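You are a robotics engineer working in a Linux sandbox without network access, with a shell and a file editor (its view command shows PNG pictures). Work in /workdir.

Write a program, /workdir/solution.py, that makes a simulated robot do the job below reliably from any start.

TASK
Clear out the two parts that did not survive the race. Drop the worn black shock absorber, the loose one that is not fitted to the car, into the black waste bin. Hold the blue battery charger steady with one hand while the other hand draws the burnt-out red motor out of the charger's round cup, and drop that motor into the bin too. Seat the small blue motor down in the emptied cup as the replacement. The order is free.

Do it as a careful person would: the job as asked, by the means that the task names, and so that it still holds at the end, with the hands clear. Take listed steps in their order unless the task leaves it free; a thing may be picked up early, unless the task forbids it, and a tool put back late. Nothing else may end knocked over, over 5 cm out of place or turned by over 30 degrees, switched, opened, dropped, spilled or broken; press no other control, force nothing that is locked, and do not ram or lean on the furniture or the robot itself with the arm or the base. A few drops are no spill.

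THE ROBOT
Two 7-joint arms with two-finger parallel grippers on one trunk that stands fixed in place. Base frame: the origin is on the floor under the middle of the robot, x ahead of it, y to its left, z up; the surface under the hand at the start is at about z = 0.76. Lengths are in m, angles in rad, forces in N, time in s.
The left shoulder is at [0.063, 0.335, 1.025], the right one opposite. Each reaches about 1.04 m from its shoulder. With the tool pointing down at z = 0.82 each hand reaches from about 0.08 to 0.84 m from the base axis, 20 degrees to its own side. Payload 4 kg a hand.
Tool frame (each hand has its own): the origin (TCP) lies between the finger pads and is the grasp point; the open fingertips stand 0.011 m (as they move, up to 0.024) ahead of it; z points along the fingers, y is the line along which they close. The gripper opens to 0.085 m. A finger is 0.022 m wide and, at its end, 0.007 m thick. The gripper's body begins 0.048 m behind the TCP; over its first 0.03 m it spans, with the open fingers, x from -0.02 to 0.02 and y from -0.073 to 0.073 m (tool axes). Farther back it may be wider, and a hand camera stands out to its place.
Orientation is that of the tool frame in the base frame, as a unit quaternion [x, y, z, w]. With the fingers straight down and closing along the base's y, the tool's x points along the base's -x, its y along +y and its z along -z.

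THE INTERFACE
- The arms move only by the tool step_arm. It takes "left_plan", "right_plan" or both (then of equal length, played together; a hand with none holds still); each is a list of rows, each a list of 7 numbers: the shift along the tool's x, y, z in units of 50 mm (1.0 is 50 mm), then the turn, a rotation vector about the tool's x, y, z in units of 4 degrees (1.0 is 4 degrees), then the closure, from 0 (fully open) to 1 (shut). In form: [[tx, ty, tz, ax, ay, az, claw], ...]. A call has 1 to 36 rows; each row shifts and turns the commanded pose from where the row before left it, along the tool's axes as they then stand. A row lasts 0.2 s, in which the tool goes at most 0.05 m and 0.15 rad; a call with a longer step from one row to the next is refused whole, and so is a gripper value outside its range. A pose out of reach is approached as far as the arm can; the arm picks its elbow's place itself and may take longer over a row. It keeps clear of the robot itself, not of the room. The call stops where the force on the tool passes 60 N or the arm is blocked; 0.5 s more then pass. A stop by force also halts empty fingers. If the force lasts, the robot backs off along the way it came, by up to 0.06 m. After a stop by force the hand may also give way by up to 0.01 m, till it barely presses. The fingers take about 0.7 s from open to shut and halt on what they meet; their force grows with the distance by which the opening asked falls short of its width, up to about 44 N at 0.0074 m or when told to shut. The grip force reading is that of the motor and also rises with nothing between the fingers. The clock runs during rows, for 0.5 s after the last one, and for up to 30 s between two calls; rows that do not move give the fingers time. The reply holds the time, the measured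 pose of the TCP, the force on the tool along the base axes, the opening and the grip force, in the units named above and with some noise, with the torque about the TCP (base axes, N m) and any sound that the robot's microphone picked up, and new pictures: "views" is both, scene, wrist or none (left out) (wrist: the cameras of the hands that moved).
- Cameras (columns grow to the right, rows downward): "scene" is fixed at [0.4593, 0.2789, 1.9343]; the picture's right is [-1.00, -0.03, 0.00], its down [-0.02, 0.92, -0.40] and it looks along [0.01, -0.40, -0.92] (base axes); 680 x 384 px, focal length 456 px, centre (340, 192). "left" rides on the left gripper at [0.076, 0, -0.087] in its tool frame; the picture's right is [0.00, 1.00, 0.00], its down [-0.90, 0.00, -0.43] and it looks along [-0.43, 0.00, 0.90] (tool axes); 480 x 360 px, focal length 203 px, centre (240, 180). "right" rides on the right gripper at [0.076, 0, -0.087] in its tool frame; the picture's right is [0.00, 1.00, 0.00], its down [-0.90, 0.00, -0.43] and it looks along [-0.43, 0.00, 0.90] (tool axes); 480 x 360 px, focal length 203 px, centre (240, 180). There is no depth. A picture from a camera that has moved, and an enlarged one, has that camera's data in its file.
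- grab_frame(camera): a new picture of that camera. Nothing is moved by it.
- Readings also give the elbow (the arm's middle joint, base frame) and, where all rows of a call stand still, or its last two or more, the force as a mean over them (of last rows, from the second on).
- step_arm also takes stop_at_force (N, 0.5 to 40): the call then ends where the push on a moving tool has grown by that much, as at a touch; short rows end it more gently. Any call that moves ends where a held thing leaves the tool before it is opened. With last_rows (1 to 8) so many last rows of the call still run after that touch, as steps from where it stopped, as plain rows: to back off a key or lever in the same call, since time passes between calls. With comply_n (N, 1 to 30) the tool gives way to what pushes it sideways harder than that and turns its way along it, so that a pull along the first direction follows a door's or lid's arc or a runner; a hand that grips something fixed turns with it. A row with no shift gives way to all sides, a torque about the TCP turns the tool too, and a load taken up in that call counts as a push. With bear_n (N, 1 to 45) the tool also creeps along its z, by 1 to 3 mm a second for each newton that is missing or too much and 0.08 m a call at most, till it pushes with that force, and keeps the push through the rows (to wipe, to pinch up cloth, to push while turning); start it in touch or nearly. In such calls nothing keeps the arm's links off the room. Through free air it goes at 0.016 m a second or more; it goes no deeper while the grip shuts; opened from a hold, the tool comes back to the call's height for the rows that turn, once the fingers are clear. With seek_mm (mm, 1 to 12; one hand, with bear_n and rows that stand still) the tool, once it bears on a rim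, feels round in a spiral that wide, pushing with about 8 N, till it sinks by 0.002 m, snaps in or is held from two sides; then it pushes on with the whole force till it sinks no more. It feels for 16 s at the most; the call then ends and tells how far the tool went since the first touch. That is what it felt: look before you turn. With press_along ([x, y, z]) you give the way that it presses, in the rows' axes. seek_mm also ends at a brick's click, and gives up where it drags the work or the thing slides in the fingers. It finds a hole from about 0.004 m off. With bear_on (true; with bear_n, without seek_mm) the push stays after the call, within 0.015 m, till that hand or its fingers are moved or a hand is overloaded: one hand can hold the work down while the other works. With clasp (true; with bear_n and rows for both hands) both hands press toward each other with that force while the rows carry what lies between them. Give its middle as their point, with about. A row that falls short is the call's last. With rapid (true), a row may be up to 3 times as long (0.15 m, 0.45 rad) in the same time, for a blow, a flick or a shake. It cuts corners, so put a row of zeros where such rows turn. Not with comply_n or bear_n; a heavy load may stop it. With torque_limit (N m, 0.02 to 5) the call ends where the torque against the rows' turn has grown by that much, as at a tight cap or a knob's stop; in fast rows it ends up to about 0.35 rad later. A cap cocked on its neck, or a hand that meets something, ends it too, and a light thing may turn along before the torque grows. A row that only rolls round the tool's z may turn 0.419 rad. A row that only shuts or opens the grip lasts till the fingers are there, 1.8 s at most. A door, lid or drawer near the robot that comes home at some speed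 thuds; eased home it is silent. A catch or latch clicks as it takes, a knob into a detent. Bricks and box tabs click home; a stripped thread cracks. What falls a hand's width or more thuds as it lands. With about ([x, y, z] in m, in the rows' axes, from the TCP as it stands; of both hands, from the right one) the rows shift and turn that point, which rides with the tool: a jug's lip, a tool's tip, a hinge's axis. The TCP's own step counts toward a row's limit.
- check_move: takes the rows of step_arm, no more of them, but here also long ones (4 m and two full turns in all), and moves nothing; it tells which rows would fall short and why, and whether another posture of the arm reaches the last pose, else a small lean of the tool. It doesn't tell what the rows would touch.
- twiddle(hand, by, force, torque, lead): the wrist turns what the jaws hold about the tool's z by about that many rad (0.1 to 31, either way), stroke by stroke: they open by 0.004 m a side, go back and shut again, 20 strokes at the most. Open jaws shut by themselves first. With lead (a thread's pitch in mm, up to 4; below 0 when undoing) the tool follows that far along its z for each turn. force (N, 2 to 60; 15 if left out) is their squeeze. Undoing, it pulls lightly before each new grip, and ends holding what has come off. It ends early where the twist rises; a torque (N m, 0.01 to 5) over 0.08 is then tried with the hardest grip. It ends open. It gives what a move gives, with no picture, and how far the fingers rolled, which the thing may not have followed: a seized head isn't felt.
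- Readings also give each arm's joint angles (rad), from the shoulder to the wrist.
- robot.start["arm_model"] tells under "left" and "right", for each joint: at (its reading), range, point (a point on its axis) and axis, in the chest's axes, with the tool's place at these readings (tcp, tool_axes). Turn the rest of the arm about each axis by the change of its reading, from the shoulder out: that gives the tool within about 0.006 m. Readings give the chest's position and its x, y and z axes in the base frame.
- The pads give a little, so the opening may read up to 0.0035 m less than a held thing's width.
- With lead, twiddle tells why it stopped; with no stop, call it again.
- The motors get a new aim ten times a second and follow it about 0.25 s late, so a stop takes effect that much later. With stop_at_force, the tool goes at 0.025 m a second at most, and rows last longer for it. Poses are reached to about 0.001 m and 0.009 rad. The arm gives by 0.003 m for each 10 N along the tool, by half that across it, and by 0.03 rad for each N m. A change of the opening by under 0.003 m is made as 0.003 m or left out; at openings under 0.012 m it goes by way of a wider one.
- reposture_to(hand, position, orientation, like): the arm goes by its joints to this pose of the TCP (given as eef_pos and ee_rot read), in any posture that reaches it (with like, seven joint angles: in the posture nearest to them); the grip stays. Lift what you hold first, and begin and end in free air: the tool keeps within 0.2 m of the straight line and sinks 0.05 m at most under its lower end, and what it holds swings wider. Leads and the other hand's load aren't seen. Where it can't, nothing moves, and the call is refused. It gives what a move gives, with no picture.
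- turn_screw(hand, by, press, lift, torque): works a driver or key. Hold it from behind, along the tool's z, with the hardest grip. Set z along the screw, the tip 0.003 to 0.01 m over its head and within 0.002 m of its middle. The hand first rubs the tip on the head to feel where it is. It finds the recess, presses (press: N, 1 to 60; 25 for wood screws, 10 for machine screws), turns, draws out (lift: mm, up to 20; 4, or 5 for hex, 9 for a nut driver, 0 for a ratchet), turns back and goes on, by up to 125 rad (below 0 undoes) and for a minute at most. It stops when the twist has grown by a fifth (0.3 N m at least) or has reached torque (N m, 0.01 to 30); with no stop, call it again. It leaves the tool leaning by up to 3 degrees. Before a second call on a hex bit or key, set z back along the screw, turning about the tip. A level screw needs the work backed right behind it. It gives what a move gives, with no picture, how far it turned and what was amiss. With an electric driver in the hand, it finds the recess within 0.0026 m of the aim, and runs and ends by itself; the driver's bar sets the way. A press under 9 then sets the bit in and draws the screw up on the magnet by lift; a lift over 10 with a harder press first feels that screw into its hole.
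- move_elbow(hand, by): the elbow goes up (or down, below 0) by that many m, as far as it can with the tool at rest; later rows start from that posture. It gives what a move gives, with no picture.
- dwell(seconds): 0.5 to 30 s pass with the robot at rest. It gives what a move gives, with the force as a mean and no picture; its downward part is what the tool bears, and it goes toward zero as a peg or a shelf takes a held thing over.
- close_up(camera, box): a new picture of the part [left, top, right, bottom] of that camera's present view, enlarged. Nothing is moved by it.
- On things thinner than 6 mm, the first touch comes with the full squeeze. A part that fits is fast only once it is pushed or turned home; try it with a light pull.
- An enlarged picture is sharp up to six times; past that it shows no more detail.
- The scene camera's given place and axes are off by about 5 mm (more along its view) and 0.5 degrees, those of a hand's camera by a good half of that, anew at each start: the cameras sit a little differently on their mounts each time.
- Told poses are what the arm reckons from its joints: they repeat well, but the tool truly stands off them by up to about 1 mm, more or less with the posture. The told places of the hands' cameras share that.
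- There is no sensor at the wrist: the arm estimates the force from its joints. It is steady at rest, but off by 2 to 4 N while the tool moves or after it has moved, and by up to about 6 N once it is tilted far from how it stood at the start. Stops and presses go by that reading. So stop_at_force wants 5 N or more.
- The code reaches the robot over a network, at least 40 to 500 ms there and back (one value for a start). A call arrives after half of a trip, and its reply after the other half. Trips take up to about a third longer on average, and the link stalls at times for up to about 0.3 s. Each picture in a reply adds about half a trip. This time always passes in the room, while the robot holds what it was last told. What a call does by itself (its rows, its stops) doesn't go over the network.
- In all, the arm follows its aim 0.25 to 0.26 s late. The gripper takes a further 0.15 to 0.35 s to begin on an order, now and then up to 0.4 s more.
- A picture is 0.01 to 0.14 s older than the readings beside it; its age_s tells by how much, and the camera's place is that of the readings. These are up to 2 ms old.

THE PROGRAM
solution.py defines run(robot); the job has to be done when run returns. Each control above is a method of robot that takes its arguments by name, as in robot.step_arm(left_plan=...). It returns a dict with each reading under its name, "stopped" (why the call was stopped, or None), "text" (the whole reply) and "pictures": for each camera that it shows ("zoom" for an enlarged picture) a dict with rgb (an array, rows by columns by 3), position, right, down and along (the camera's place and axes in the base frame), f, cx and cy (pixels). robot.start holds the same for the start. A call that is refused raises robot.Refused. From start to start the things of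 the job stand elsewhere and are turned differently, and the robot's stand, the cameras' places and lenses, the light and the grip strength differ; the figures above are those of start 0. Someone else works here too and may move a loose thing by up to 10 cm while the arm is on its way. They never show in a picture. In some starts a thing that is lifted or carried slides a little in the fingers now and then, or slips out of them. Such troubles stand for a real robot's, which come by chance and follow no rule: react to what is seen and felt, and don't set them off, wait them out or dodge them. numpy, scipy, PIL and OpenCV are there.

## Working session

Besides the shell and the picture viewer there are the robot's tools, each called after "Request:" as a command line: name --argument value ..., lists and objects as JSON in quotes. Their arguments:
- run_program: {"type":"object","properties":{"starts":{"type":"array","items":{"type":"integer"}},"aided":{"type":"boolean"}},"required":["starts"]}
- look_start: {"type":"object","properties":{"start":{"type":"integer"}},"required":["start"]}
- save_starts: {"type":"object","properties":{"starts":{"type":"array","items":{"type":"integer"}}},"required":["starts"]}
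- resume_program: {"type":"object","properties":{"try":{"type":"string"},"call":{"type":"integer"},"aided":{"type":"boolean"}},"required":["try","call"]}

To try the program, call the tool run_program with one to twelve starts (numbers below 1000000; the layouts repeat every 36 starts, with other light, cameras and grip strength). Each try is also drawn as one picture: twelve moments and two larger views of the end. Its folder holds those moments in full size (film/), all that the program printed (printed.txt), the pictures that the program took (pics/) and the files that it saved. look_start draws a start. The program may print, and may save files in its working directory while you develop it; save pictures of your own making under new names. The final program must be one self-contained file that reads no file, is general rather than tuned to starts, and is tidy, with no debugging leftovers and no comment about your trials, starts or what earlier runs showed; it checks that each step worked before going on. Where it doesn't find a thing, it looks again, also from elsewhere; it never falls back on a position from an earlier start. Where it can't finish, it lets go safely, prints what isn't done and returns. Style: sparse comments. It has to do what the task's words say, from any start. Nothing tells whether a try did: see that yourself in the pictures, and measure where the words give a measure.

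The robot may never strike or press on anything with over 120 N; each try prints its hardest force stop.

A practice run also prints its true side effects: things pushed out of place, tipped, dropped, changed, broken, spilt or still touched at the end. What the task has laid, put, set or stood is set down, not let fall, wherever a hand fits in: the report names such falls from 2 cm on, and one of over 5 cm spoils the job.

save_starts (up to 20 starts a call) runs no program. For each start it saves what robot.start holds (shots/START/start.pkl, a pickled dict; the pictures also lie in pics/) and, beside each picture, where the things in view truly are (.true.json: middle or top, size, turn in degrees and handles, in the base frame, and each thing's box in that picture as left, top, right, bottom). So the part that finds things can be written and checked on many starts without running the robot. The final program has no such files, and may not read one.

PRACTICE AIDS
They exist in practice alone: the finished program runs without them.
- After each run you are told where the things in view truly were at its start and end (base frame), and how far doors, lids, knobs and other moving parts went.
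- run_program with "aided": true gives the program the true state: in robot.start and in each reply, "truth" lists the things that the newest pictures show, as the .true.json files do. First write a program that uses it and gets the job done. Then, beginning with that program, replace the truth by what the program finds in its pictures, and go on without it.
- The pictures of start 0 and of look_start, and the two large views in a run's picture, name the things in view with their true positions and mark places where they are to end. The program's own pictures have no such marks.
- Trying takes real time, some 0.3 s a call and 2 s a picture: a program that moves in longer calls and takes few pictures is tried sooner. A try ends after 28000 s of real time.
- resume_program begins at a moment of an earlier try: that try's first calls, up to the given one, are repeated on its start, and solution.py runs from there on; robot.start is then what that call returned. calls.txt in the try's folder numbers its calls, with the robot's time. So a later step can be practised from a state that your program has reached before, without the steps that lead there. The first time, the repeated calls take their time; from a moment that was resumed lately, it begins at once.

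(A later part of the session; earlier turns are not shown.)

```bash
cd /workdir; cat dev/p4_job.py
```

```text
STAND_OFF, LIFT, PUSH = 0.075, 0.06, 0.1


def tip_drop(rotation, width):
    """How far the lowest corner of the fingertips lies under the TCP."""
    return (-rotation[..., 2, 2] * tip_reach(width) + 0.011 * np.abs(rotation[..., 2, 0])
            + (width / 2 + 0.005) * np.abs(rotation[..., 2, 1]))


def camera_under(rotation):
    return rotation[:, 2, 0] < -0.1


def motor_grips(pose):
    """Tool poses that grip the can near its top, and the style of each: its tilt, roll and depth on the motor."""
    base, axis = pose[0], pose[1][:, 2]
    side = unit(np.cross(UP, axis)) if axis[2] < 0.99 else np.array([0.0, 1, 0])
    styles = np.transpose(grid(np.radians(np.arange(0, 161, 5)), [0, np.pi], [0.013, 0.006]))
    azimuth, style = grid(np.radians(np.arange(-180, 180, 10)), np.arange(len(styles)))
    tilt, roll, depth = styles[style].T
    rotation = np.array([np.cross(side, axis), side, axis]).T @ leaning(azimuth, tilt, roll)
    position = base + axis * 0.0395 - rotation[:, :, 2] * (tip_reach(2 * MOTOR_RADIUS) - depth)[:, None]
    floor = base[2] - MOTOR_RADIUS * np.hypot(*axis[:2])
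    keep = (rotation[:, 2, 2] < 0.1) & (position[:, 2] - tip_drop(rotation, 2 * MOTOR_RADIUS) > floor + 0.001)
    keep &= (depth > 0.01) | (tilt > 0.5)
    return position[keep], rotation[keep], style[keep], 100 * (depth[keep] - 0.013)


def shock_grips(pose, places):
    """Tool poses that grip the shock absorber across its body at these places along it, and the merit of each."""
    middle, axis = pose[0], pose[1][:, 2]
    skew, tilt, roll, along, over = grid(np.radians(np.arange(-55, 56, 5)), np.radians(np.arange(-65, 66, 5)),
                                         [0, np.pi], places, [0.0015, 0.0055])
    rotation = leaning(np.arctan2(axis[1], axis[0]) + skew, tilt, roll)
    position = middle + axis * along[:, None] - rotation[:, :, 2] * (tip_reach(2 * SHOCK_RADIUS) - 0.005)
    position[:, 2] = middle[2] - SHOCK_RADIUS + over + tip_drop(rotation, 2 * SHOCK_RADIUS)
    return position, rotation, -3 * skew ** 2 - 0.8 * np.abs(tilt) - 400 * over - 0.3 * camera_under(rotation)


def end_grips(name, pose, solids):
    """Tool poses that grip a lying thing by its two ends, and the merit of each."""
    axis, tip = pose[1][:, 2], tip_reach(0.06)
    middle = pose[0] + axis * (0 if name == "shock" else MOTOR_SHAFT / 2)
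    tilt, roll, aside, depth = grid(np.radians(np.arange(-70, 71, 5)), [0, np.pi], [-0.007, -0.004, 0, 0.004, 0.007],
                                    [0.0025, 0.004, 0.008])
    rotation = leaning(np.arctan2(axis[1], axis[0]) + np.pi / 2 + 0 * tilt, tilt, roll)
    position = middle - rotation[:, :, 0] * aside[:, None] - rotation[:, :, 2] * (tip - depth)[:, None]
    corners = np.transpose(grid([-0.011, 0, 0.011], [-0.04, -0.03, 0.03, 0.04], [tip, tip - 0.006]))
    room = distance_to(solids, position[:, None] + corners @ rotation.transpose(0, 2, 1)).min(1)
    margin = np.min([room, depth, 0.011 - np.abs(aside)], axis=0)
    merit = 500 * margin - 4 - np.abs(tilt) - 0.3 * camera_under(rotation)
    return position[room > 0.0005], rotation[room > 0.0005], merit[room > 0.0005]


class Reach:
    """One way for a hand to come to a pose along its fingers."""

    def __init__(self, hand, index, position, rotation, width, trail, merit):
        self.hand, self.index, self.position, self.rotation = hand, index, position, rotation
        self.width, self.trail, self.merit = width, trail, merit
        self.ready = position - rotation[:, 2] * STAND_OFF


class Handler:
    """Takes, carries and sets down things, one at a time."""

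    def __init__(self, robot):
        self.pilot = Pilot(robot)
        self.sight = Sight(self.pilot)
        self.hand = self.held = self.grasp = self.rest = None
        self.failed = []

    def reaches(self, hand, position, rotation, width, merit, solids, onward=UP * LIFT, most=40):
        """The best ways to these poses and onward from them, with the postures from the stand-off point on."""
        pilot, arm = self.pilot, self.pilot.arms[hand]
        balls = hand_balls(width)
        centres = position[:, None] + balls[:, :3] @ rotation.transpose(0, 2, 1)
        fits = np.flatnonzero((distance_to(solids, centres) - balls[:, 3] - balls[:, 4]).min(1) > 0)
        q, index = arm.postures(position[fits], rotation[fits], (-1.0, -0.5, 0.0, 0.5, 1.0))
        good = arm.slack(q) > 0.12
        q, index = q[good], fits[index[good]]
        if not len(q):
            return []
        wide = balls[balls[:, 3] > 0.01]
        room = pilot.clearance(hand, q, solids, wide)
        score = (merit[index] + 40 * np.minimum(room, 0.03) + 2 * np.minimum(arm.slack(q), 0.45)
                 - 0.12 * np.linalg.norm(q - pilot.joints(hand), axis=1) - 0.1 * q[:, 2] ** 2)
        for reach in [reach for reach in self.failed if reach.hand == hand]:
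            score -= 2 * ((np.linalg.norm(position[index] - reach.position, axis=1) < 0.02)
                          & ((rotation[index] * reach.rotation).sum((1, 2)) > 2.85))
        best = [k for k in np.argsort(-score) if room[k] > 0][:12 * most]
        if not best:
            return []
        q, index, score = q[best], index[best], score[best]
        p, r, shares = position[index], rotation[index], np.linspace(0.2, 1, 5)
        back, good = arm.follow(q, *between(p, r, p - r[:, :, 2] * STAND_OFF, r, shares))
        good &= (pilot.clearance(hand, back, solids, balls).min(1) > 0) & (arm.slack(back).min(1) > 0.08)
        on, free = arm.follow(q, *between(p, r, p + onward, r, shares))
        good &= free & (pilot.clearance(hand, on, solids, wide).min(1) > 0) & (arm.slack(on).min(1) > 0.05)
        trail = np.concatenate([back[:, ::-1], q[:, None], on], 1)
        picks = np.flatnonzero(good)
        picks = picks[np.sort(np.unique(index[picks], return_index=True)[1])][:most]
        return [Reach(hand, index[k], p[k], r[k], width, trail[k], score[k]) for k in picks]

    def is_at(self, reach):
        p, r = self.pilot.aim[reach.hand]
        return np.linalg.norm(p - reach.ready) < 0.04 and (r * reach.rotation).sum() > 2.85

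    def come_to(self, reach):
        pilot, hand = self.pilot, reach.hand
        if abs(pilot.width(hand) - reach.width) > 0.003:
            pilot.grip(hand, reach.width)
        if not self.is_at(reach) or np.abs(pilot.joints(hand) - reach.trail[0]).max() > 0.15:
            pilot.travel(hand, reach.trail[0], self.sight.solids(), reach.trail[1:])
        pilot.glide(hand, [(reach.ready, reach.rotation)])

    def close_in(self, name, plan):
        """Goes to the stand-off point of the best reach, looks from there and plans anew until the plan holds."""
        looker = None
        for _ in range(8):
            self.sight.need(name)
            reaches = looker and plan((looker,)) or plan(HANDS)
            if not reaches:
                raise NoWay(f"no hand can get at the {NAMES[name]}")
            reach = max(reaches, key=lambda r: r.merit + 0.5 * self.is_at(r))
            holds = reach.hand == looker and self.is_at(reach)
            try:
                self.come_to(reach)
            except NoWay:
                self.failed.append(reach)
                looker = None
                continue
            if holds:
                return reach
            looker = reach.hand
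            self.sight.inspect(name, looker)
        raise Trouble(f"the hand does not get to the {NAMES[name]}")

    def pinch(self, name, reach, thinnest, thickest):
        """Goes in, watching that the thing stays where it is, and grips; or else backs out."""
        pilot, hand = self.pilot, reach.hand
        for way_left in (0.04, 0.0):
            goal = reach.position - reach.rotation[:, 2] * way_left
            if self.sight.has_moved(name, hand):
                pilot.glide(hand, [(reach.ready, reach.rotation)])
                self.sight.inspect(name, hand)
                raise Upset(f"the {NAMES[name]} was moved")
            pilot.glide(hand, [(goal, reach.rotation)], 0.02, stop_at_force=9)
            if np.linalg.norm(pilot.pose(hand)[0] - goal) > 0.005:
                break
        else:
            if thinnest < pilot.grip(hand, 0) < thickest:
                return
        self.failed.append(reach)
        self.back_out(reach)
        raise Trouble(f"the grip missed the {NAMES[name]}")

    def back_out(self, reach):
        pilot, hand = self.pilot, reach.hand
        pilot.grip(hand, reach.width)
        p, r = pilot.aim[hand]
        for _ in range(2):
            if not pilot.glide(hand, [(p - r[:, 2] * STAND_OFF, r)], 0.02):
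                break

    def take(self, name, reach):
        pilot, hand = self.pilot, reach.hand
        by_ends = abs(reach.rotation[:, 1] @ self.sight.known[name][1][:, 2]) > 0.9
        self.pinch(name, reach, *((0.035, 0.07) if by_ends else (0.009, 0.025) if name == "shock" else (0.031, 0.039)))
        (p, r), (base, turned) = pilot.aim[hand], self.sight.known.pop(name)
        base, turned = (base - p) @ r, r.T @ turned
        if not by_ends:
            # The fingers draw the thing to their middle and square to them.
            base[1], turned = 0, Rotation.align_vectors([turned[:, 2] * [1, 0, 1]], [turned[:, 2]])[0].as_matrix() @ turned
        self.hand, self.held, self.rest = hand, name, r @ turned
        self.set_grasp((base, turned))
        self.check_hold(pilot.shift(hand, UP * LIFT, 0.012))

    def opening(self):
        return min(max(self.pilot.width(self.hand) + 0.016, 0.04), OPEN)

    def set_grasp(self, grasp):
        """Notes the held thing's pose in the tool frame."""
        along, radius = ((-0.024, 0, 0.024), 0.01) if self.held == "shock" else ((0.012, 0.035), 0.021)
        self.grasp = grasp
        self.pilot.load[self.hand] = np.array([[*(grasp[0] + grasp[1][:, 2] * s), radius, 0.002] for s in along])

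    def let_go(self):
        self.pilot.load[self.hand] = np.empty((0, 5))
        self.hand = self.held = None

    def check_hold(self, stopped=None):
        pilot, hand, name = self.pilot, self.hand, self.held
        if stopped:
            pilot.stay(hand, 4)
        if pilot.width(hand) < 0.0015:
            self.let_go()
            self.sight.lost[name] = pilot.pose(hand)[0]
            pilot.call("dwell", seconds=2)
            raise Upset(f"the {NAMES[name]} slipped out of the fingers")
        if stopped:
            raise Trouble(f"the {hand} arm was stopped: {stopped}")

    def fall_risk(self, points):
        """Cost per metre of carrying the thing here: a fall is worse from high up, on other things or near an edge."""
        sight = self.sight
        spots = np.concatenate([points[..., :2], 0 * points[..., :1] + 0.79], -1)
        crowded = ramp(distance_to([solid for solid in sight.solids(("bin",)) if solid[7] > 0.78], spots), 0.09, 0.02)
        crowded = np.maximum(crowded, ~within(TABLE, local(sight.known["bench"], points), -0.1))
        crowded = crowded + 3 * ramp(distance_to([post(lump, 0.0, 0.8) for lump in sight.lumps], spots), 0.12, 0.05)
        risk = 0.5 + (points[..., 2] - TABLE_Z) * (6 + 30 * crowded)
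        if self.held == "blue":
            return risk + 50 * (sight.in_bin(points, -0.03) & (points[..., 2] > BIN_TOP))
        return np.where(sight.in_bin(points, 0.025), 0.5, risk)

    def carry(self, position, rotation, merit):
        """Carries the held thing to one of the tool poses, low and over open bench where it can. Returns which."""
        pilot, hand, solids = self.pilot, self.hand, self.sight.solids()
        arm, random = pilot.arms[hand], pilot.random
        q, index = arm.postures(position, rotation, (-1.0, -0.5, 0.0, 0.5, 1.0))
        room = pilot.clearance(hand, q, solids) if len(q) else np.empty(0)
        good = (room > 0) & (arm.slack(q) > 0.12)
        if not good.any():
            raise NoWay(f"the {hand} hand cannot bring the {NAMES[self.held]} there")
        score = (merit[index] + 30 * np.minimum(room, 0.03) + 2 * np.minimum(arm.slack(q), 0.4))[good]
        q, index = q[good], index[good]
        p0, r0 = pilot.aim[hand]
        twist = Rotation.from_matrix(r0.T @ rotation[index]).as_rotvec()
        odds = np.exp(2 * (score - 0.5 * np.linalg.norm(twist, axis=1)))
        count = 500
        pick = random.choice(len(q), count, p=odds / odds.sum())
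        p3, r3 = position[index[pick]], rotation[index[pick]]
        spread = 0.3 * np.linalg.norm((p3 - p0)[:, :2], axis=1, keepdims=True)
        p1 = p0 + (p3 - p0) * random.uniform(0, 0.9, (count, 1))
        p1[:, :2] += random.normal(size=(count, 2)) * spread * random.uniform(0, 1, (count, 1))
        p1[:, 2] = p0[2] + random.exponential(0.03, count)
        p2 = p1.copy()
        p2[:, 2] = np.maximum(p1[:, 2], p3[:, 2])
        shares = np.sort(random.uniform(0, 1, (count, 2)))
        r1, r2 = (r0 @ Rotation.from_rotvec(twist[pick] * shares[:, k, None]).as_matrix() for k in (0, 1))
        stations = [(np.tile(p0, (count, 1)), np.tile(r0, (count, 1, 1))), (p1, r1), (p2, r2), (p3, r3)]
        legs = [between(*a, *b, np.arange(1, 15) / 14) for a, b in itertools.pairwise(stations)]
        path, turned = (np.concatenate(part, 1) for part in zip(*legs))
        trail, good = arm.follow(np.tile(pilot.joints(hand), (count, 1)), path, turned)
        room = pilot.clearance(hand, trail, solids)
        travelled = np.linalg.norm(path - p0, axis=2)
        good &= (room > np.minimum(pilot.clearance(hand, pilot.joints(hand), solids) - 0.002 + 0.2 * travelled, 0)).all(1)
        good &= arm.slack(trail[:, 3:]).min(1) > 0.06
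        steps = np.linalg.norm(np.diff(path, axis=1), axis=2)
        worth = (merit[index[pick]] + 2 * np.minimum(arm.slack(trail[:, -1]), 0.4) + 20 * np.minimum(room[:, -1], 0.03)
                 + 40 * np.minimum(room + 0.3 * np.maximum(0, 0.1 - travelled), 0.025).min(1)
                 - (steps * self.fall_risk(path[:, 1:])).sum(1) - 0.2 * np.linalg.norm(twist[pick], axis=1))
        if good.any():
            k = np.flatnonzero(good)[np.argmax(worth[good])]
            pilot.make_way(other(hand), trail[k], solids)
            self.check_hold()
            self.check_hold(pilot.glide(hand, [(p[k], r[k]) for p, r in stations[1:]], 0.035))
            return index[pick[k]]
        k = np.argmax(score - 0.2 * np.linalg.norm(q - pilot.joints(hand), axis=1))
        try:
            pilot.travel(hand, q[k], solids)
        except Trouble:
            pilot.stay(hand, 4)
            raise
        finally:
            self.check_hold()
        return index[k]

    def hover(self, position, rotation, merit):
        """Carries the held thing to just over one of these poses of its own. Returns the hand's way down to it."""
        turned = rotation @ self.grasp[1].T
        ways = self.reaches(self.hand, position - turned @ self.grasp[0], turned, self.opening(), merit,
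                            self.sight.solids(), most=72)
        if not ways:
            raise NoWay(f"the {self.hand} hand cannot set the {NAMES[self.held]} down there")
< truncated lines 278-325 >
...rit[index[good]].max(initial=-np.inf)

    def lower_into_bin(self, lowest):
        """Goes as deep into the bin as the hand has room, for a short fall."""
        pilot, hand, pose = self.pilot, self.hand, self.sight.known["bin"]
        (p, r), arm = pilot.aim[hand], pilot.arms[hand]
        dx, dy, z = grid(np.arange(-0.04, 0.041, 0.01), np.arange(-0.04, 0.041, 0.01), np.arange(lowest, p[2], 0.02))
        goals = np.c_[pose[0][0] + dx, pose[0][1] + dy, z]
        trail, good = arm.follow(np.tile(pilot.joints(hand), (len(z), 1)), *between(p, r, goals, r, np.arange(1, 11) / 10))
        solids = self.sight.solids(("bin",)) + bin_wall_solids(pose)
        room = np.minimum(pilot.clearance(hand, trail, solids, both=True).min(1),
                          pilot.clearance(hand, trail, solids, hand_balls(self.opening())).min(1))
        good &= (room > 0) & (arm.slack(trail).min(1) > 0.05)
        if good.any():
            cost = z + 1.2 * np.hypot(dx, dy) - 5 * np.minimum(room, 0.012)
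            self.check_hold(pilot.glide(hand, [(goals[good][np.argmin(cost[good])], r)]))

    def throw_away(self):
        pilot, sight, hand = self.pilot, self.sight, self.hand
        sight.follow_bin("scene")
        for _ in range(4):
            self.carry(*self.drop_poses())
            sure = sight.follow_bin(hand)
            if not sure:
                sight.follow_bin("scene")
            if sight.in_bin(pilot.pose(hand)[0], 0.055):
                break
        else:
            raise Trouble("the hand does not get over the bin")
        above = pilot.aim[hand]
        try:
            self.lower_into_bin(BIN_TOP - 0.01 if not sure else 0.95 if self.held == "shock" else 0.85)
            pilot.grip(hand, self.opening())
            self.let_go()
            pilot.stay(hand, 2)
        finally:
            pilot.glide(hand, [above])
        if pilot.grip(hand, 0) > 0.003:
            raise Trouble("something is still between the fingers")

    def grip_reaches(self, name, hand, styles=None, most=40):
        """Ways to grip a loose thing; styles, if given, holds the merit of each usable style of grip on a motor."""
        sight, pose = self.sight, self.sight.known[name]
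        if name == "shock":
            grips = [(*shock_grips(pose, (-0.004, 0.002)), (0.036, 0.046, 0.056)),
                     (*shock_grips(pose, (-0.019, -0.011, -0.002, 0.009, 0.017)), (0.03,))]
        else:
            position, rotation, style, merit = motor_grips(pose)
            merit = merit - 1.2 * np.abs(np.arccos(np.clip(-rotation[:, 2, 2], -1, 1)) - 0.35) - 0.3 * camera_under(rotation)
            if styles is not None:
                merit = merit + [styles.get(s, -np.inf) for s in style]
                position, rotation, merit = (part[np.isfinite(merit)] for part in (position, rotation, merit))
            grips = [(position, rotation, merit, (0.06,)), (position, rotation, merit - 0.6, (0.048,))]
        if styles is None and abs(pose[1][2, 2]) < 0.2:
            grips.append((*end_grips(name, pose, sight.solids((name,))), (OPEN,)))
        cords = sight.cords_near(pose[0], 0.08)
        for solids in [sight.solids() + cords] + [sight.solids()] * bool(cords):
            for position, rotation, merit, widths in grips:
                found = [reach for width in widths for reach in self.reaches(hand, position, rotation, width, merit, solids, most=most)]
                if found:
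                    return found
        return []

    def waste_reaches(self, name, hands, most=20):
        found = []
        for hand in hands:
            merit = self.bin_merit(hand)
            for reach in self.grip_reaches(name, hand, most=most) if np.isfinite(merit) else []:
                reach.merit += merit
                found.append(reach)
        return found

    def push_reaches(self, hands):
        """Ways for shut fingers to get behind the shock absorber where it lies along the pit board's edge."""
        sight = self.sight
        if not sight.board_edge():
            return []
        out, push = sight.board_edge()
        along = unit(push)
        if any(sight.cords_near(sight.known["shock"][0] + push * share, 0.03) for share in np.linspace(0.3, 1.1, 15)):
            return []
        tilt, cant, aside = grid(np.radians(np.arange(0, 46, 5)), [0, 0.12, 0.24], [0.004, 0.006])
        rotation = turn(np.cross(UP, out), cant) @ leaning(np.arctan2(along[1], along[0]) + 0 * tilt, -tilt)
        position = sight.known["shock"][0] + out * aside[:, None] - along * 0.05 - rotation[:, :, 2] * tip_reach(0)
        position[:, 2] = PLATE_Z + 0.001 + tip_drop(rotation, 0.004)
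        solids = [solid for solid in sight.solids() if solid[7] != BOARD_Z]
        return [reach for hand in hands for reach in
                self.reaches(hand, position, rotation, 0.0, -tilt - 2 * cant - 100 * aside, solids, along * PUSH)]

    def push_out(self):
        """Slides the shock absorber along the pit board's edge, stroke by stroke, till it lies free."""
        pilot, sight = self.pilot, self.sight
        for _ in range(5):
            if not sight.board_edge():
                return
            reach = self.close_in("shock", self.push_reaches)
            hand, push = reach.hand, sight.board_edge()[1]
            pilot.glide(hand, [(reach.position, reach.rotation)], 0.02, stop_at_force=9)
            if np.linalg.norm(pilot.pose(hand)[0] - reach.position) < 0.004:
                pilot.shift(hand, unit(push) * min(np.linalg.norm(push) + 0.009, PUSH), 0.01, stop_at_force=15)
            else:
                self.failed.append(reach)
            self.back_out(reach)
            sight.inspect("shock", hand)

    def pick_up(self, name, plan):
        """Takes a loose thing by one of the planned grips; if there is none, it is first moved to a better place."""
        def any_grip(hands):
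            return [reach for hand in hands for reach in self.grip_reaches(name, hand)]

        try:
            reach = self.close_in(name, plan)
        except NoWay:
            if name == "shock" and self.sight.board_edge() and not any_grip(HANDS):
                self.push_out()
            else:
                self.take(name, self.close_in(name, any_grip))
                self.put_down()
            reach = self.close_in(name, plan)
        self.take(name, reach)

    def hold_reaches(self, hand):
        """Pinches on the walls of the charger's battery tray, with the fingertips just over its deck."""
        charger = self.sight.known["charger"]
        spots = [(-0.0735, 0.038, np.pi / 2), (0.0735, 0.04, np.pi / 2)]
        spots += [(x, y, 0.0) for x in (-0.052, -0.025, 0.0, 0.03) for y in (0.0665, 0.0095)]
        spot, tilt, roll = grid(np.arange(len(spots)), np.radians(np.arange(-65, 66, 5)), [0, np.pi])
        spots = np.array(spots)[spot]
        rotation = leaning(yaw_of(charger) + spots[:, 2], tilt, roll)
        position = np.c_[placed(charger, spots[:, :2]), DECK_Z + 0.002 + tip_drop(rotation, 0)]
        position[:, :2] -= rotation[:, :2, 2] * (tip_reach(0) - 0.004)
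        merit = -np.abs(tilt) - 0.3 * camera_under(rotation) + 6 * np.linalg.norm(spots[:, :2] - CUP, axis=1)
        return self.reaches(hand, position, rotation, 0.022, merit, self.sight.solids(), 0 * UP, 60)

    def paired_holds(self, hands):
        """Holds on the charger that leave the other hand room to draw the red motor."""
        self.sight.need("red")
        pilot, found = self.pilot, []
        for hand in hands:
            draws = self.grip_reaches("red", other(hand), most=150)
            if not draws:
                continue
            merits = np.array([draw.merit for draw in draws]) + max(self.bin_merit(other(hand)), -5)
            trails = np.vstack([draw.trail[[0, 5, -1]] for draw in draws])
            centres, radii, _ = pilot.arms[other(hand)].body(trails, hand_balls(0.06))
            for hold in self.hold_reaches(hand):
                body, body_radii, _ = pilot.arms[hand].body(hold.trail[-1], hand_balls(0.003))
                gap = gap_between(centres, radii, body[0], body_radii).reshape(-1, 3).min(1)
                if gap.max() > 0.022:
                    hold.merit += (merits + 40 * np.minimum(gap, 0.06))[gap > 0.022].max()
                    found.append(hold)
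        return found

    def draw_red(self):
        pilot = self.pilot
        hold = self.close_in("charger", self.paired_holds)
        self.pinch("charger", hold, 0.001, 0.008)
        try:
            pilot.bear(hold.hand, 14, bear_on=True)
            pilot.busy = hold.hand
            self.take("red", self.close_in("red", lambda _: self.grip_reaches("red", other(hold.hand))))
        except NoWay:
            self.failed.append(hold)
            raise
        finally:
            pilot.busy = None
            self.back_out(hold)

    def discard(self, name):
        sight = self.sight
        last = sight.lost.get(name)
        if last is not None and sight.in_bin(last, 0.035) and last[2] > 0.84:
            del sight.lost[name]
            return
        sight.need(name)
        if sight.in_bin(sight.known[name][0], 0.02):
            del sight.known[name]
            return
        if name == "red" and np.linalg.norm(sight.known[name][0] - sight.cup()) < 0.025:
            self.draw_red()
        else:
            self.pick_up(name, lambda hands: self.waste_reaches(name, hands))
        self.throw_away()

    def blue_reaches(self, hands):
        """Grips on the blue motor with which the hand also gets down to the cup."""
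        position, rotation, style, merit = motor_grips(upright(*self.sight.cup()))
        merit -= 3 * np.maximum(np.arccos(np.clip(-rotation[:, 2, 2], -1, 1)) - 0.6, 0)
        found = []
        for hand in hands:
            seats = self.reaches(hand, position, rotation, 0.052, merit, self.sight.solids(("blue",)), most=2000)
            styles = {style[seat.index]: 0.5 * seat.merit for seat in reversed(seats)}
            found += self.grip_reaches("blue", hand, styles)
        return found

    def lower_into_cup(self):
        """Lines the held motor up with the cup by sight and lowers it by feel. True if it got to the cup's floor."""
        pilot, sight, hand = self.pilot, self.sight, self.hand

        def over_cup(gap):
            r = pilot.aim[hand][1]
            r = pointing(r @ self.grasp[1][:, 2]).T @ r
            return sight.cup() + UP * gap - r @ self.grasp[0], r

        def height():
            p, r = pilot.pose(hand)
            return (p + r @ self.grasp[0])[2] - CUP_FLOOR_Z

        view = sight.look(hand)
        self.set_grasp(sight.in_hand(hand, "blue", self.grasp, view))
        if view.likeness("charger", sight.known["charger"])[1] < 0.25 or not sight.detect("charger", hand, view):
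            sight.follow_charger()
        if np.linalg.norm(over_cup(LIFT)[0] - pilot.aim[hand][0]) > 0.025:
            return False
        self.check_hold(pilot.glide(hand, [over_cup(0.035), over_cup(0.026)], 0.015))
        pilot.shift(hand, -UP * 0.036, 0.01, stop_at_force=8)
        if height() > 0.003:
            pilot.bear(hand, 10)
        if height() > 0.007:
            pilot.bear(hand, 10, seek_mm=7)
        self.check_hold()
        if height() < 0.007:
            return True
        self.check_hold(pilot.glide(hand, [(pilot.aim[hand][0] + UP * 0.02, pilot.aim[hand][1]), over_cup(LIFT)], 0.015))
        return False

    def seat_blue(self):
        sight = self.sight
        sight.need("blue")
        if not sight.in_cup("blue"):
            if sight.known["blue"][1][2, 2] < 0.9:
                sight.search("charger")  # a sideways grip hides the cup from the hand's camera later on
            self.pick_up("blue", self.blue_reaches)
            yaws = np.radians(np.arange(0, 360, 5))
            for _ in range(4):
                way = self.hover(np.tile(sight.cup(), (len(yaws), 1)), turn(UP, yaws), 0 * yaws)
                if self.lower_into_cup():
                    break
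                self.failed.append(way)
            else:
                raise Trouble("the blue motor does not go into the cup")
            self.release(way)
            view = sight.look(way.hand)
            sight.detect("charger", way.hand, view)
            if not (sight.detect("blue", way.hand, view) and sight.in_cup("blue")):
                sight.search("blue")
        if not sight.in_cup("blue"):
            raise Trouble("the blue motor is not down in the cup")

    def cup_is_free(self):
        sight = self.sight
        place = sight.known["red"][0] if "red" in sight.known else sight.lost.get("red")
        return place is None or np.linalg.norm((place - sight.cup())[:2]) > 0.06

    def free_hands(self):
        """Sets down what is still held; failing that, lowers it till it touches something."""
        try:
            if self.held:
                self.put_down()
        except Trouble:
            if self.held:
                hand, name = self.hand, self.held
                self.pilot.shift(hand, -UP * 0.35, 0.02, stop_at_force=6)
                self.pilot.grip(hand, 0.06)
                self.let_go()
                self.sight.lost[name] = self.pilot.pose(hand)[0] * [1, 1, 0]
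                self.pilot.shift(hand, UP * 0.1)

    def work(self, undone):
        """Does the steps in undone, which maps each to the reason why it is not done yet."""
        sight = self.sight
        sight.orient()
        sight.need("charger", "blue")
        sight.note("red", upright(*sight.cup()))
        queue, setbacks = list(undone), dict.fromkeys(undone, 0.0)
        while queue:
            name = queue.pop(0)
            try:
                if name != "blue":
                    self.discard(name)
                elif self.cup_is_free():
                    self.seat_blue()
                else:
                    raise Trouble("the cup is not empty")
                del undone[name]
            except Trouble as trouble:
                undone[name] = str(trouble)
                self.free_hands()
                if isinstance(trouble, NoWay) and not sight.in_cup(name):
                    sight.forget(name)
                setbacks[name] += {Upset: 0.5, Missing: 2}.get(type(trouble), 1)
                if setbacks[name] < 4:
                    queue.insert(0 if isinstance(trouble, Upset) else len(queue), name)


def run(robot):
    job = Job(robot)
    undone = dict.fromkeys(("shock", "red", "blue"), "it was not begun")
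    try:
        job.work(undone)
        for hand in HANDS:
            if job.pilot.pose(hand)[0][2] < 1.15:
                job.pilot.park(hand, job.sight.solids())
    except Trouble as trouble:
        print(f"Stopped: {trouble}.")
    for name, reason in undone.items():
        print(f"Not done: the {NAMES[name]} is not in the {'cup' if name == 'blue' else 'bin'} ({reason}).")
    if not undone:
        print("Done: the shock absorber and the red motor are in the bin, and the blue motor is in the cup.")
```

```bash
cd /workdir; sed -n 275,330p dev/p4_job.py; cat dev/p1_model.py
```

```text
                            self.sight.solids(), most=72)
        if not ways:
            raise NoWay(f"the {self.hand} hand cannot set the {NAMES[self.held]} down there")
        return ways[self.carry(*(np.array(part) for part in zip(*((w.position + UP * LIFT, w.rotation, w.merit) for w in ways))))]

    def release(self, way):
        """Opens the fingers round the thing where it stands, and backs out."""
        (p, r), name = self.pilot.pose(self.hand), self.held
        self.sight.note(name, (p + r @ self.grasp[0], r @ self.grasp[1]))
        self.let_go()
        self.back_out(way)

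    def put_down(self):
        """Sets the held thing on open bench that both hands reach: upright if it can, or else pointing at the robot."""
        sight, pilot = self.sight, self.pilot
        spots = np.transpose(grid(np.arange(0.3, 0.85, 0.03), np.arange(-0.45, 0.46, 0.03), [0.79]))
        levels = np.array([[sight.ground(spot + off) for off in 0.05 * heading(np.arange(8) * np.pi / 4)] for spot in spots])
        room = distance_to([solid for solid in sight.solids() if solid[7] > 0.775] + sight.cords_near(spots[0], 2), spots)
        good = (np.ptp(levels, axis=1) == 0) & (room > 0.05) & within(TABLE, local(sight.known["bench"], spots), -0.1)
        worth = (15 * np.minimum(room, 0.12) - 4 * np.linalg.norm(spots[:, :2] - [0.55, 0], axis=1)
                 - 2 * np.linalg.norm(spots - pilot.aim[self.hand][0], axis=1))
        best = [k for k in np.argsort(-worth) if good[k]][:60:2]
        rests = [(np.eye(3), 0.0, 2.0)] if self.held != "shock" else []
        if self.rest[2, 2] < 0.3:
            rests.append((self.rest, SHOCK_RADIUS if self.held == "shock" else MOTOR_RADIUS, 0.0))
        spot, yaw, rest = grid(np.array(best, int), np.radians(np.arange(0, 360, 15)), np.arange(len(rests)))
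        rotation, height, bonus = (np.array(part)[rest] for part in zip(*rests))
        rotation = turn(UP, yaw) @ rotation
        way = self.hover(np.c_[spots[spot, :2], levels[spot, 0] + height], rotation, worth[spot] + bonus - rotation[:, 0, 2])
        pilot.shift(self.hand, -UP * (LIFT + 0.006), 0.015, stop_at_force=6)
        self.check_hold()
        self.release(way)


class Job(Handler):
    """The task's three steps."""

    def drop_poses(self):
        azimuth, tilt, roll, inward = grid(np.radians(np.arange(-180, 180, 15)), np.radians(np.arange(0, 91, 15)),
                                           [0, np.pi], [0, 0.025, 0.05])
        position = np.r_[self.sight.known["bin"][0][:2], BIN_TOP + 0.07] - heading(azimuth) * inward[:, None]
        return position, leaning(azimuth, tilt, roll), -25 * inward - 3 * np.maximum(tilt - 0.15, 0)

    def bin_merit(self, hand):
        """How well this hand gets over the bin; minus infinity if it does not."""
        position, rotation, merit = self.drop_poses()
        q, index = self.pilot.arms[hand].postures(position, rotation, (0.0,))
        if not len(q):
            return -np.inf
        good = (self.pilot.arms[hand].slack(q) > 0.15) & (self.pilot.clearance(hand, q, self.sight.solids(), both=False) > 0.005)
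        return 0.5 * merit[index[good]].max(initial=-np.inf)

    def lower_into_bin(self, lowest):
        """Goes as deep into the bin as the hand has room, for a short fall."""
        pilot, hand, pose = self.pilot, self.hand, self.sight.known["bin"]
        (p, r), arm = pilot.aim[hand], pilot.arms[hand]
"""Bins the worn shock absorber and the red motor, and seats the blue motor in the charger's cup."""
import itertools

import cv2
import numpy as np
from scipy.sparse.csgraph import dijkstra
from scipy.spatial.transform import Rotation

HANDS = ("left", "right")
UP = np.array([0.0, 0.0, 1.0])
TABLE_Z, BOARD_Z, PLATE_Z = 0.76, 0.773, 0.765
OPEN = 0.085
CAMERA = np.array([0.076, 0.0, -0.087])
NAMES = {"red": "red motor", "blue": "blue motor", "shock": "shock absorber", "bin": "waste bin",
         "charger": "charger", "bench": "bench"}

BIN_RADIUS, BIN_FOOT_RADIUS, BIN_TOP = 0.12, 0.097, 1.03
MOTOR_RADIUS, MOTOR_BELL, MOTOR_CAN, MOTOR_SHAFT = 0.018, 0.012, 0.05, 0.066
SHOCK_RADIUS, SHOCK_LENGTH = 0.008, 0.061

# The charger, in its own frame.
DECK_Z, CUP_FLOOR_Z, CUP_RIM_Z, TRAY_RIM_Z = 0.8, 0.802, 0.82, 0.812
DECK = (-0.085, 0.085, -0.075, 0.075)
CUP, DIAL, KEY = np.array([[0.055, -0.022], [-0.045, -0.055], [0.005, -0.056]])
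TRAY_WALLS = ((-0.075, 0.075, 0.008, 0.012), (-0.075, 0.075, 0.064, 0.068),
              (-0.075, -0.071, 0.008, 0.068), (0.071, 0.075, 0.008, 0.068))

# The bench, from the middle of its pit board. Solids are (x0, x1, y0, y1, top).
TABLE = (-0.71, 0.13, -1.5, 0.585)
BOARD, PLATE, BOARD_YAW = (-0.13, 0.13, -0.164, 0.164), (-0.333, 0.1, -0.515, -0.182), 0.038
# The ends of each edge of the dark mat under the car, and the direction of its lighter side.
MAT_EDGES = np.array([[(-0.255, -0.1785), (-0.11, -0.17), (0, 1)], [(-0.11, -0.17), (0.02, -0.1682), (0, 1)],
                      [(-0.2668, -0.184), (-0.268, -0.21), (-1, 0)], [(0.0342, -0.184), (0.0342, -0.24), (1, 0)]])
CALIPER = ((-0.005, 0.06, -0.11, -0.03, 0.812), (-0.04, 0.0, -0.052, -0.022, 0.806), (-0.069, -0.04, -0.035, -0.011, 0.806))
FIXTURES = (
    (-0.046, 0.126, 0.191, 0.596, 1.06),  # drawer cabinet
    (0.054, 0.128, -0.136, 0.042, 0.83), (0.07, 0.112, -0.136, 0.042, 0.95),  # tool stand
    (-0.032, 0.015, -0.136, -0.07, 0.78),  # small parts
    (-0.275, -0.205, -0.43, -0.24, 0.826), (-0.012, 0.06, -0.452, -0.262, 0.826),  # car
    (-0.315, 0.065, -0.39, -0.28, 0.864), (-0.21, 0.0, -0.42, -0.25, 0.79),
    (-0.075, 0.04, -0.63, -0.57, 1.03), (-0.158, -0.112, -0.63, -0.585, 0.872),  # bottles
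    (-0.25, -0.19, -0.632, -0.572, 0.82), (-0.41, -0.29, -0.72, -0.568, 0.784),  # cup, packs
    (-0.68, -0.465, -0.718, -0.548, 0.785), (-0.7, 0.13, -1.5, -0.74, 0.9),  # scale, far tools
    (-0.335, -0.195, 0.222, 0.365, 0.793), (-0.425, -0.36, 0.195, 0.428, 0.777),  # sponge, brush
    (-0.365, -0.115, 0.405, 0.59, 0.764),  # cloth
)
LAMP_RING = (-0.068, -0.446, 0.11, 1.225, 1.265)
LAMP_ARM = ((0.06, -0.56, 0.77), (0.088, -0.601, 1.056), (0.2, -0.471, 1.27), (0.03, -0.455, 1.25))


def unit(v):
    return v / np.linalg.norm(v, axis=-1, keepdims=True)


def turn(axis, angle):
    return Rotation.from_rotvec(np.multiply.outer(angle, axis)).as_matrix()


def heading(angle):
    return np.stack([np.cos(angle), np.sin(angle), np.zeros_like(angle)], -1)


def leaning(azimuth, tilt, roll=0.0):
    """Tool axes with the fingers tilted from straight down toward the azimuth, camera outward."""
    return turn(UP, azimuth) @ turn([0, -1, 0], tilt) @ np.diag([1.0, -1, -1]) @ turn(UP, roll)


def upright(x, y, z, yaw=0.0):
    """A pose is a position and a rotation."""
    return np.array([x, y, z]), turn(UP, yaw)


def yaw_of(pose):
    return np.arctan2(pose[1][1, 0], pose[1][0, 0])


def placed(pose, xy):
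    return np.asarray(xy) @ pose[1][:2, :2].T + pose[0][:2]


def local(pose, points):
    return (points[..., :2] - pose[0][:2]) @ pose[1][:2, :2]


def ramp(x, zero, one):
    return np.clip((x - zero) / (one - zero), 0, 1)


def grid(*ranges):
    return [g.ravel() for g in np.meshgrid(*ranges, indexing="ij")]


def within(rect, xy, margin=0.0):
    x, y = xy[..., 0], xy[..., 1]
    return (x > rect[0] - margin) & (x < rect[1] + margin) & (y > rect[2] - margin) & (y < rect[3] + margin)


def box(pose, x0, x1, y0, y1, top, bottom=0.7):
    middle = placed(pose, [(x0 + x1) / 2, (y0 + y1) / 2])
    return [*middle, yaw_of(pose), (x1 - x0) / 2, (y1 - y0) / 2, 0.0, bottom, top]


def post(xy, radius, top, bottom=0.7):
    return [xy[0], xy[1], 0.0, 0.0, 0.0, radius, bottom, top]


def distance_to(solids, points):
    """Distance from each point to the nearest of the upright boxes, posts and tubes (radius below 0)."""
    x, y, z = (np.ascontiguousarray(points[..., i], np.float32) for i in range(3))
    nearest = np.full(x.shape, 9.0, np.float32)
    for cx, cy, yaw, hx, hy, radius, bottom, top in np.asarray(solids, np.float32):
        c, s, dx, dy = np.cos(yaw), np.sin(yaw), x - cx, y - cy
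        u, v = np.abs(c * dx + s * dy) - hx, np.abs(c * dy - s * dx) - hy
        side = np.sqrt(np.maximum(u, 0) ** 2 + np.maximum(v, 0) ** 2) + np.minimum(np.maximum(u, v), 0) - abs(radius)
        side = side if radius >= 0 else np.abs(side) - 0.012
        over = np.maximum(z - top, bottom - z)
        outside = np.sqrt(np.maximum(side, 0) ** 2 + np.maximum(over, 0) ** 2)
        np.minimum(nearest, outside + np.minimum(np.maximum(side, over), 0), out=nearest)
    return nearest


def board_of(bench):
    return bench[0], bench[1] @ turn(UP, BOARD_YAW)


def bench_solids(pose):
    solids = [box(pose, *TABLE, TABLE_Z), box(board_of(pose), *BOARD, BOARD_Z), box(board_of(pose), *PLATE, PLATE_Z)]
    solids += [box(pose, *fixture) for fixture in FIXTURES + CALIPER]
    solids.append(post(placed(pose, LAMP_RING[:2]), LAMP_RING[2], LAMP_RING[4], LAMP_RING[3]))
    for a, b in itertools.pairwise(np.array(LAMP_ARM)):
        solids += [post(placed(pose, p[:2]), 0.03, p[2] + 0.03, p[2] - 0.03) for p in np.linspace(a, b, 6)[1:]]
    return solids


def bin_solids(pose):
    return [post(pose[0], BIN_RADIUS + 0.004, BIN_TOP, 0.88), post(pose[0], 0.112, 0.88, 0.82), post(pose[0], 0.104, 0.82)]


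def bin_wall_solids(pose):
    return [post(pose[0], -0.117, BIN_TOP + 0.005, 0.97), post(pose[0], -0.112, 0.97, 0.9), post(pose[0], -0.106, 0.9)]


def charger_solids(pose):
    return [box(pose, *DECK, DECK_Z), *(box(pose, *wall, TRAY_RIM_Z) for wall in TRAY_WALLS),
            post(placed(pose, CUP), 0.024, CUP_RIM_Z), post(placed(pose, DIAL), 0.014, 0.82),
            post(placed(pose, KEY), 0.012, 0.81)]


def motor_solids(pose):
    base, axis = pose[0], pose[1][:, 2]
    if axis[2] > 0.95:
        return [post(base, MOTOR_RADIUS, base[2] + MOTOR_CAN), post(base, 0.005, base[2] + MOTOR_SHAFT)]
    level, run = upright(*base, np.arctan2(axis[1], axis[0])), np.hypot(*axis[:2])
    top = base[2] + MOTOR_RADIUS * run + max(0, axis[2]) * MOTOR_CAN
    return [box(level, 0, MOTOR_CAN * run, -MOTOR_RADIUS, MOTOR_RADIUS, top - 0.008),
            box(level, 0, MOTOR_CAN * run, -0.012, 0.012, top)]


def shock_solids(pose):
    return [post(pose[0] + pose[1][:, 2] * along, radius, pose[0][2] + radius) for along, radius in
            ((-0.027, 0.003), (-0.016, 0.008), (-0.008, 0.007), (0, 0.007), (0.008, 0.007), (0.014, 0.007), (0.027, 0.003))]


SOLIDS = {"bench": bench_solids, "bin": bin_solids, "charger": charger_solids,
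          "red": motor_solids, "blue": motor_solids, "shock": shock_solids}


def tip_reach(width):
    """How far the fingertips stand ahead of the TCP at this opening."""
    return np.sqrt(0.0575 ** 2 - (0.037 - (OPEN - width) / 2) ** 2) - 0.033


def hand_balls(width):
    """The hand as balls (x, y, z, radius, wanted clearance) in the tool frame."""
    half, tip, swing = width / 2, tip_reach(width), 0.8 * (1 - width / OPEN)
    knuckle = np.array([0.0306 + 0.0315 * np.cos(swing), -0.092 + 0.0315 * np.sin(swing)])
    joint = np.array([half + 0.024, tip - 0.052])
    finger = [(x, half + 0.004, tip - back, 0.004, 0.0) for x in (-0.007, 0.007) for back in (0.004, 0.014)]
    finger += [(x, half + 0.007, tip - 0.028, 0.008, 0.002) for x in (-0.005, 0.005)]
    finger += [(0, half + 0.011, tip - 0.046, 0.014, 0.003), (0, 0.02, -0.072, 0.025, 0.004)]
    finger += [(0, *p, 0.011, 0.004) for p in (joint, (joint + knuckle) / 2, knuckle)]
    balls = finger + [(x, -y, z, r, c) for x, y, z, r, c in finger]
    balls += [(0, 0, z, 0.042, 0.008) for z in (-0.127, -0.165, -0.2, -0.235, -0.27)]
    balls += [(-0.04, 0, -0.102, 0.025, 0.006), (0.081, 0, -0.101, 0.022, 0.006)]
    balls += [(0.064, y, -0.156, 0.021, 0.008) for y in (-0.03, 0, 0.03)]
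    return np.array(balls)


class Arm:
    """Kinematics of one arm, for many postures at once."""

    def __init__(self, model, chest, axes):
        self.at, self.limits = np.array(model["at"]), np.array(model["range"])
        self.points = np.array(model["point"]) @ axes + chest
        self.axes = unit(np.array(model["axis"]) @ axes)
        self.tcp = np.array(model["tcp"]) @ axes + chest
        self.tool = Rotation.from_matrix((np.array(model["tool_axes"]) @ axes).T).as_matrix()
        self.skew = np.cross(np.eye(3)[None], self.axes[:, None])
        self.shoulder = self.points[1]

    def forward(self, q):
        """TCP, tool axes, joint points and joint axes."""
        angle = (np.atleast_2d(q) - self.at)[..., None, None]
        spins = np.eye(3) + np.sin(angle) * self.skew + (1 - np.cos(angle)) * (self.skew @ self.skew)
        points, axes = np.empty((2, len(angle), 7, 3))
        points[:, 0], axes[:, 0], frame = self.points[0], self.axes[0], spins[:, 0]
        for j in range(1, 7):
            points[:, j] = points[:, j - 1] + frame @ (self.points[j] - self.points[j - 1])
            axes[:, j] = frame @ self.axes[j]
            frame = frame @ spins[:, j]
        return points[:, 6] + frame @ (self.tcp - self.points[6]), frame @ self.tool, points, axes

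    def inverse(self, q, position, rotation, rounds, damping=1e-5):
        """Least joint motion from q toward the poses, as the robot does it; also tells which are reached."""
        for done in range(rounds + 1):
            p, r, points, axes = self.forward(q)
            twist = Rotation.from_matrix(rotation @ r.transpose(0, 2, 1)).as_rotvec()
            error = np.hstack([position - p, twist])
            if done == rounds:
                return q, (np.linalg.norm(error[:, :3], axis=1) < 0.001) & (np.linalg.norm(twist, axis=1) < 0.01)
            jt = np.concatenate([np.cross(axes, p[:, None] - points), axes], 2)
            step = (jt @ np.linalg.solve(jt.transpose(0, 2, 1) @ jt + damping * np.eye(6), error[..., None]))[..., 0]
            step *= np.minimum(1, 0.5 / (np.abs(step).max(1, keepdims=True) + 1e-9))
            q = np.clip(q + step, *self.limits.T)

    def postures(self, position, rotation, swivels=(-0.8, 0.0, 0.8)):
        """Elbow-up postures that reach the poses, and the index of the pose that each belongs to."""
        wrist = position - 0.31 * rotation[:, :, 2] - self.shoulder
        span = np.linalg.norm(wrist, axis=1)
        near = np.flatnonzero((span < 0.732) & (span > 0.26))
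        if not len(near):
            return np.empty((0, 7)), near
        index = np.repeat(near, 2 * len(swivels))
        swivel = np.tile(np.repeat(swivels, 2), len(near))
        wrist, span = wrist[index], span[index]
        line = wrist / span[:, None]
        side = unit(np.cross(line, UP))
        out = np.cross(side, line) * np.cos(swivel)[:, None] + side * np.sin(swivel)[:, None]
        along = (0.4208 ** 2 - 0.3143 ** 2 + span ** 2) / (2 * span)
        elbow = line * along[:, None] + out * np.sqrt(0.4208 ** 2 - along ** 2)[:, None]
        q = np.tile([0.0, 0.6, 0.0, 1.0, 0.0, 1.0, 0.0], (len(index), 1))
        q[1::2, 5] = -1.0
        links = (unit(elbow), unit(wrist - elbow), rotation[index, :, 2])
        for j, link in zip((0, 2, 4), links):
            for k in (j, j + 1):
                _, r, points, axes = self.forward(q)
                now = r[:, :, 2] if j == 4 else points[:, j + 3] - points[:, j + 1]
                q[:, k] += angle_about(axes[:, k], now, link)
        _, r, _, axes = self.forward(q)
        q[:, 6] += angle_about(axes[:, 6], r[:, :, 0], rotation[index, :, 0])
        q = np.clip((q + np.pi) % (2 * np.pi) - np.pi, *self.limits.T)
        q, reached = self.inverse(q, position[index], rotation[index], 5, 1e-4)
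        return q[reached], index[reached]

    def follow(self, q, positions, rotations):
        """Postures (posture, step, joint) along tool paths, and which paths can be followed."""
        trail, good = [], np.ones(len(q), bool)
        for k in range(positions.shape[1]):
            after, reached = self.inverse(q, positions[:, k], rotations[:, k], 2)
            good &= reached & (np.abs(after - q).max(1) < 0.45)
            q = after
            trail.append(q)
        return np.stack(trail, 1), good

    def slack(self, q):
        """Distance from the nearest joint limit."""
        return np.minimum(q - self.limits[:, 0], self.limits[:, 1] - q).min(-1)

    def body(self, q, balls):
        """Centres, radii and wanted clearances of the balls that stand for the arm and its hand."""
        p, r, points, _ = self.forward(q)
        shoulder, elbow, wrist = points[:, 1, None], points[:, 3, None], points[:, 5, None]
        upper = shoulder + (elbow - shoulder) * np.linspace(0.2, 1, 8)[:, None]
        fore = elbow + (wrist - elbow) * np.linspace(0.15, 1, 7)[:, None]
        hand = p[:, None] + balls[:, :3] @ r.transpose(0, 2, 1)
        radii = np.r_[[0.053] * 6, 0.058, 0.066, 0.056, [0.046] * 4, 0.05, 0.056, balls[:, 3]]
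        return np.concatenate([upper, fore, hand], 1), radii, np.r_[[0.012] * 15, balls[:, 4]]


def angle_about(axis, a, b):
    a, b = (v - axis * (v * axis).sum(-1, keepdims=True) for v in (a, b))
    return np.arctan2((np.cross(a, b) * axis).sum(-1), (a * b).sum(-1))


def gap_between(centres, radii, other, other_radii):
    """Least distance between each of many sets of balls and one other set."""
    a, b = centres.astype(np.float32), other.astype(np.float32)
    square = (a * a).sum(-1)[..., None] + (b * b).sum(-1) - 2 * a @ b.T
    return ((np.sqrt(np.maximum(square, 0)) - other_radii.astype(np.float32)).min(-1) - radii).min(-1)
```

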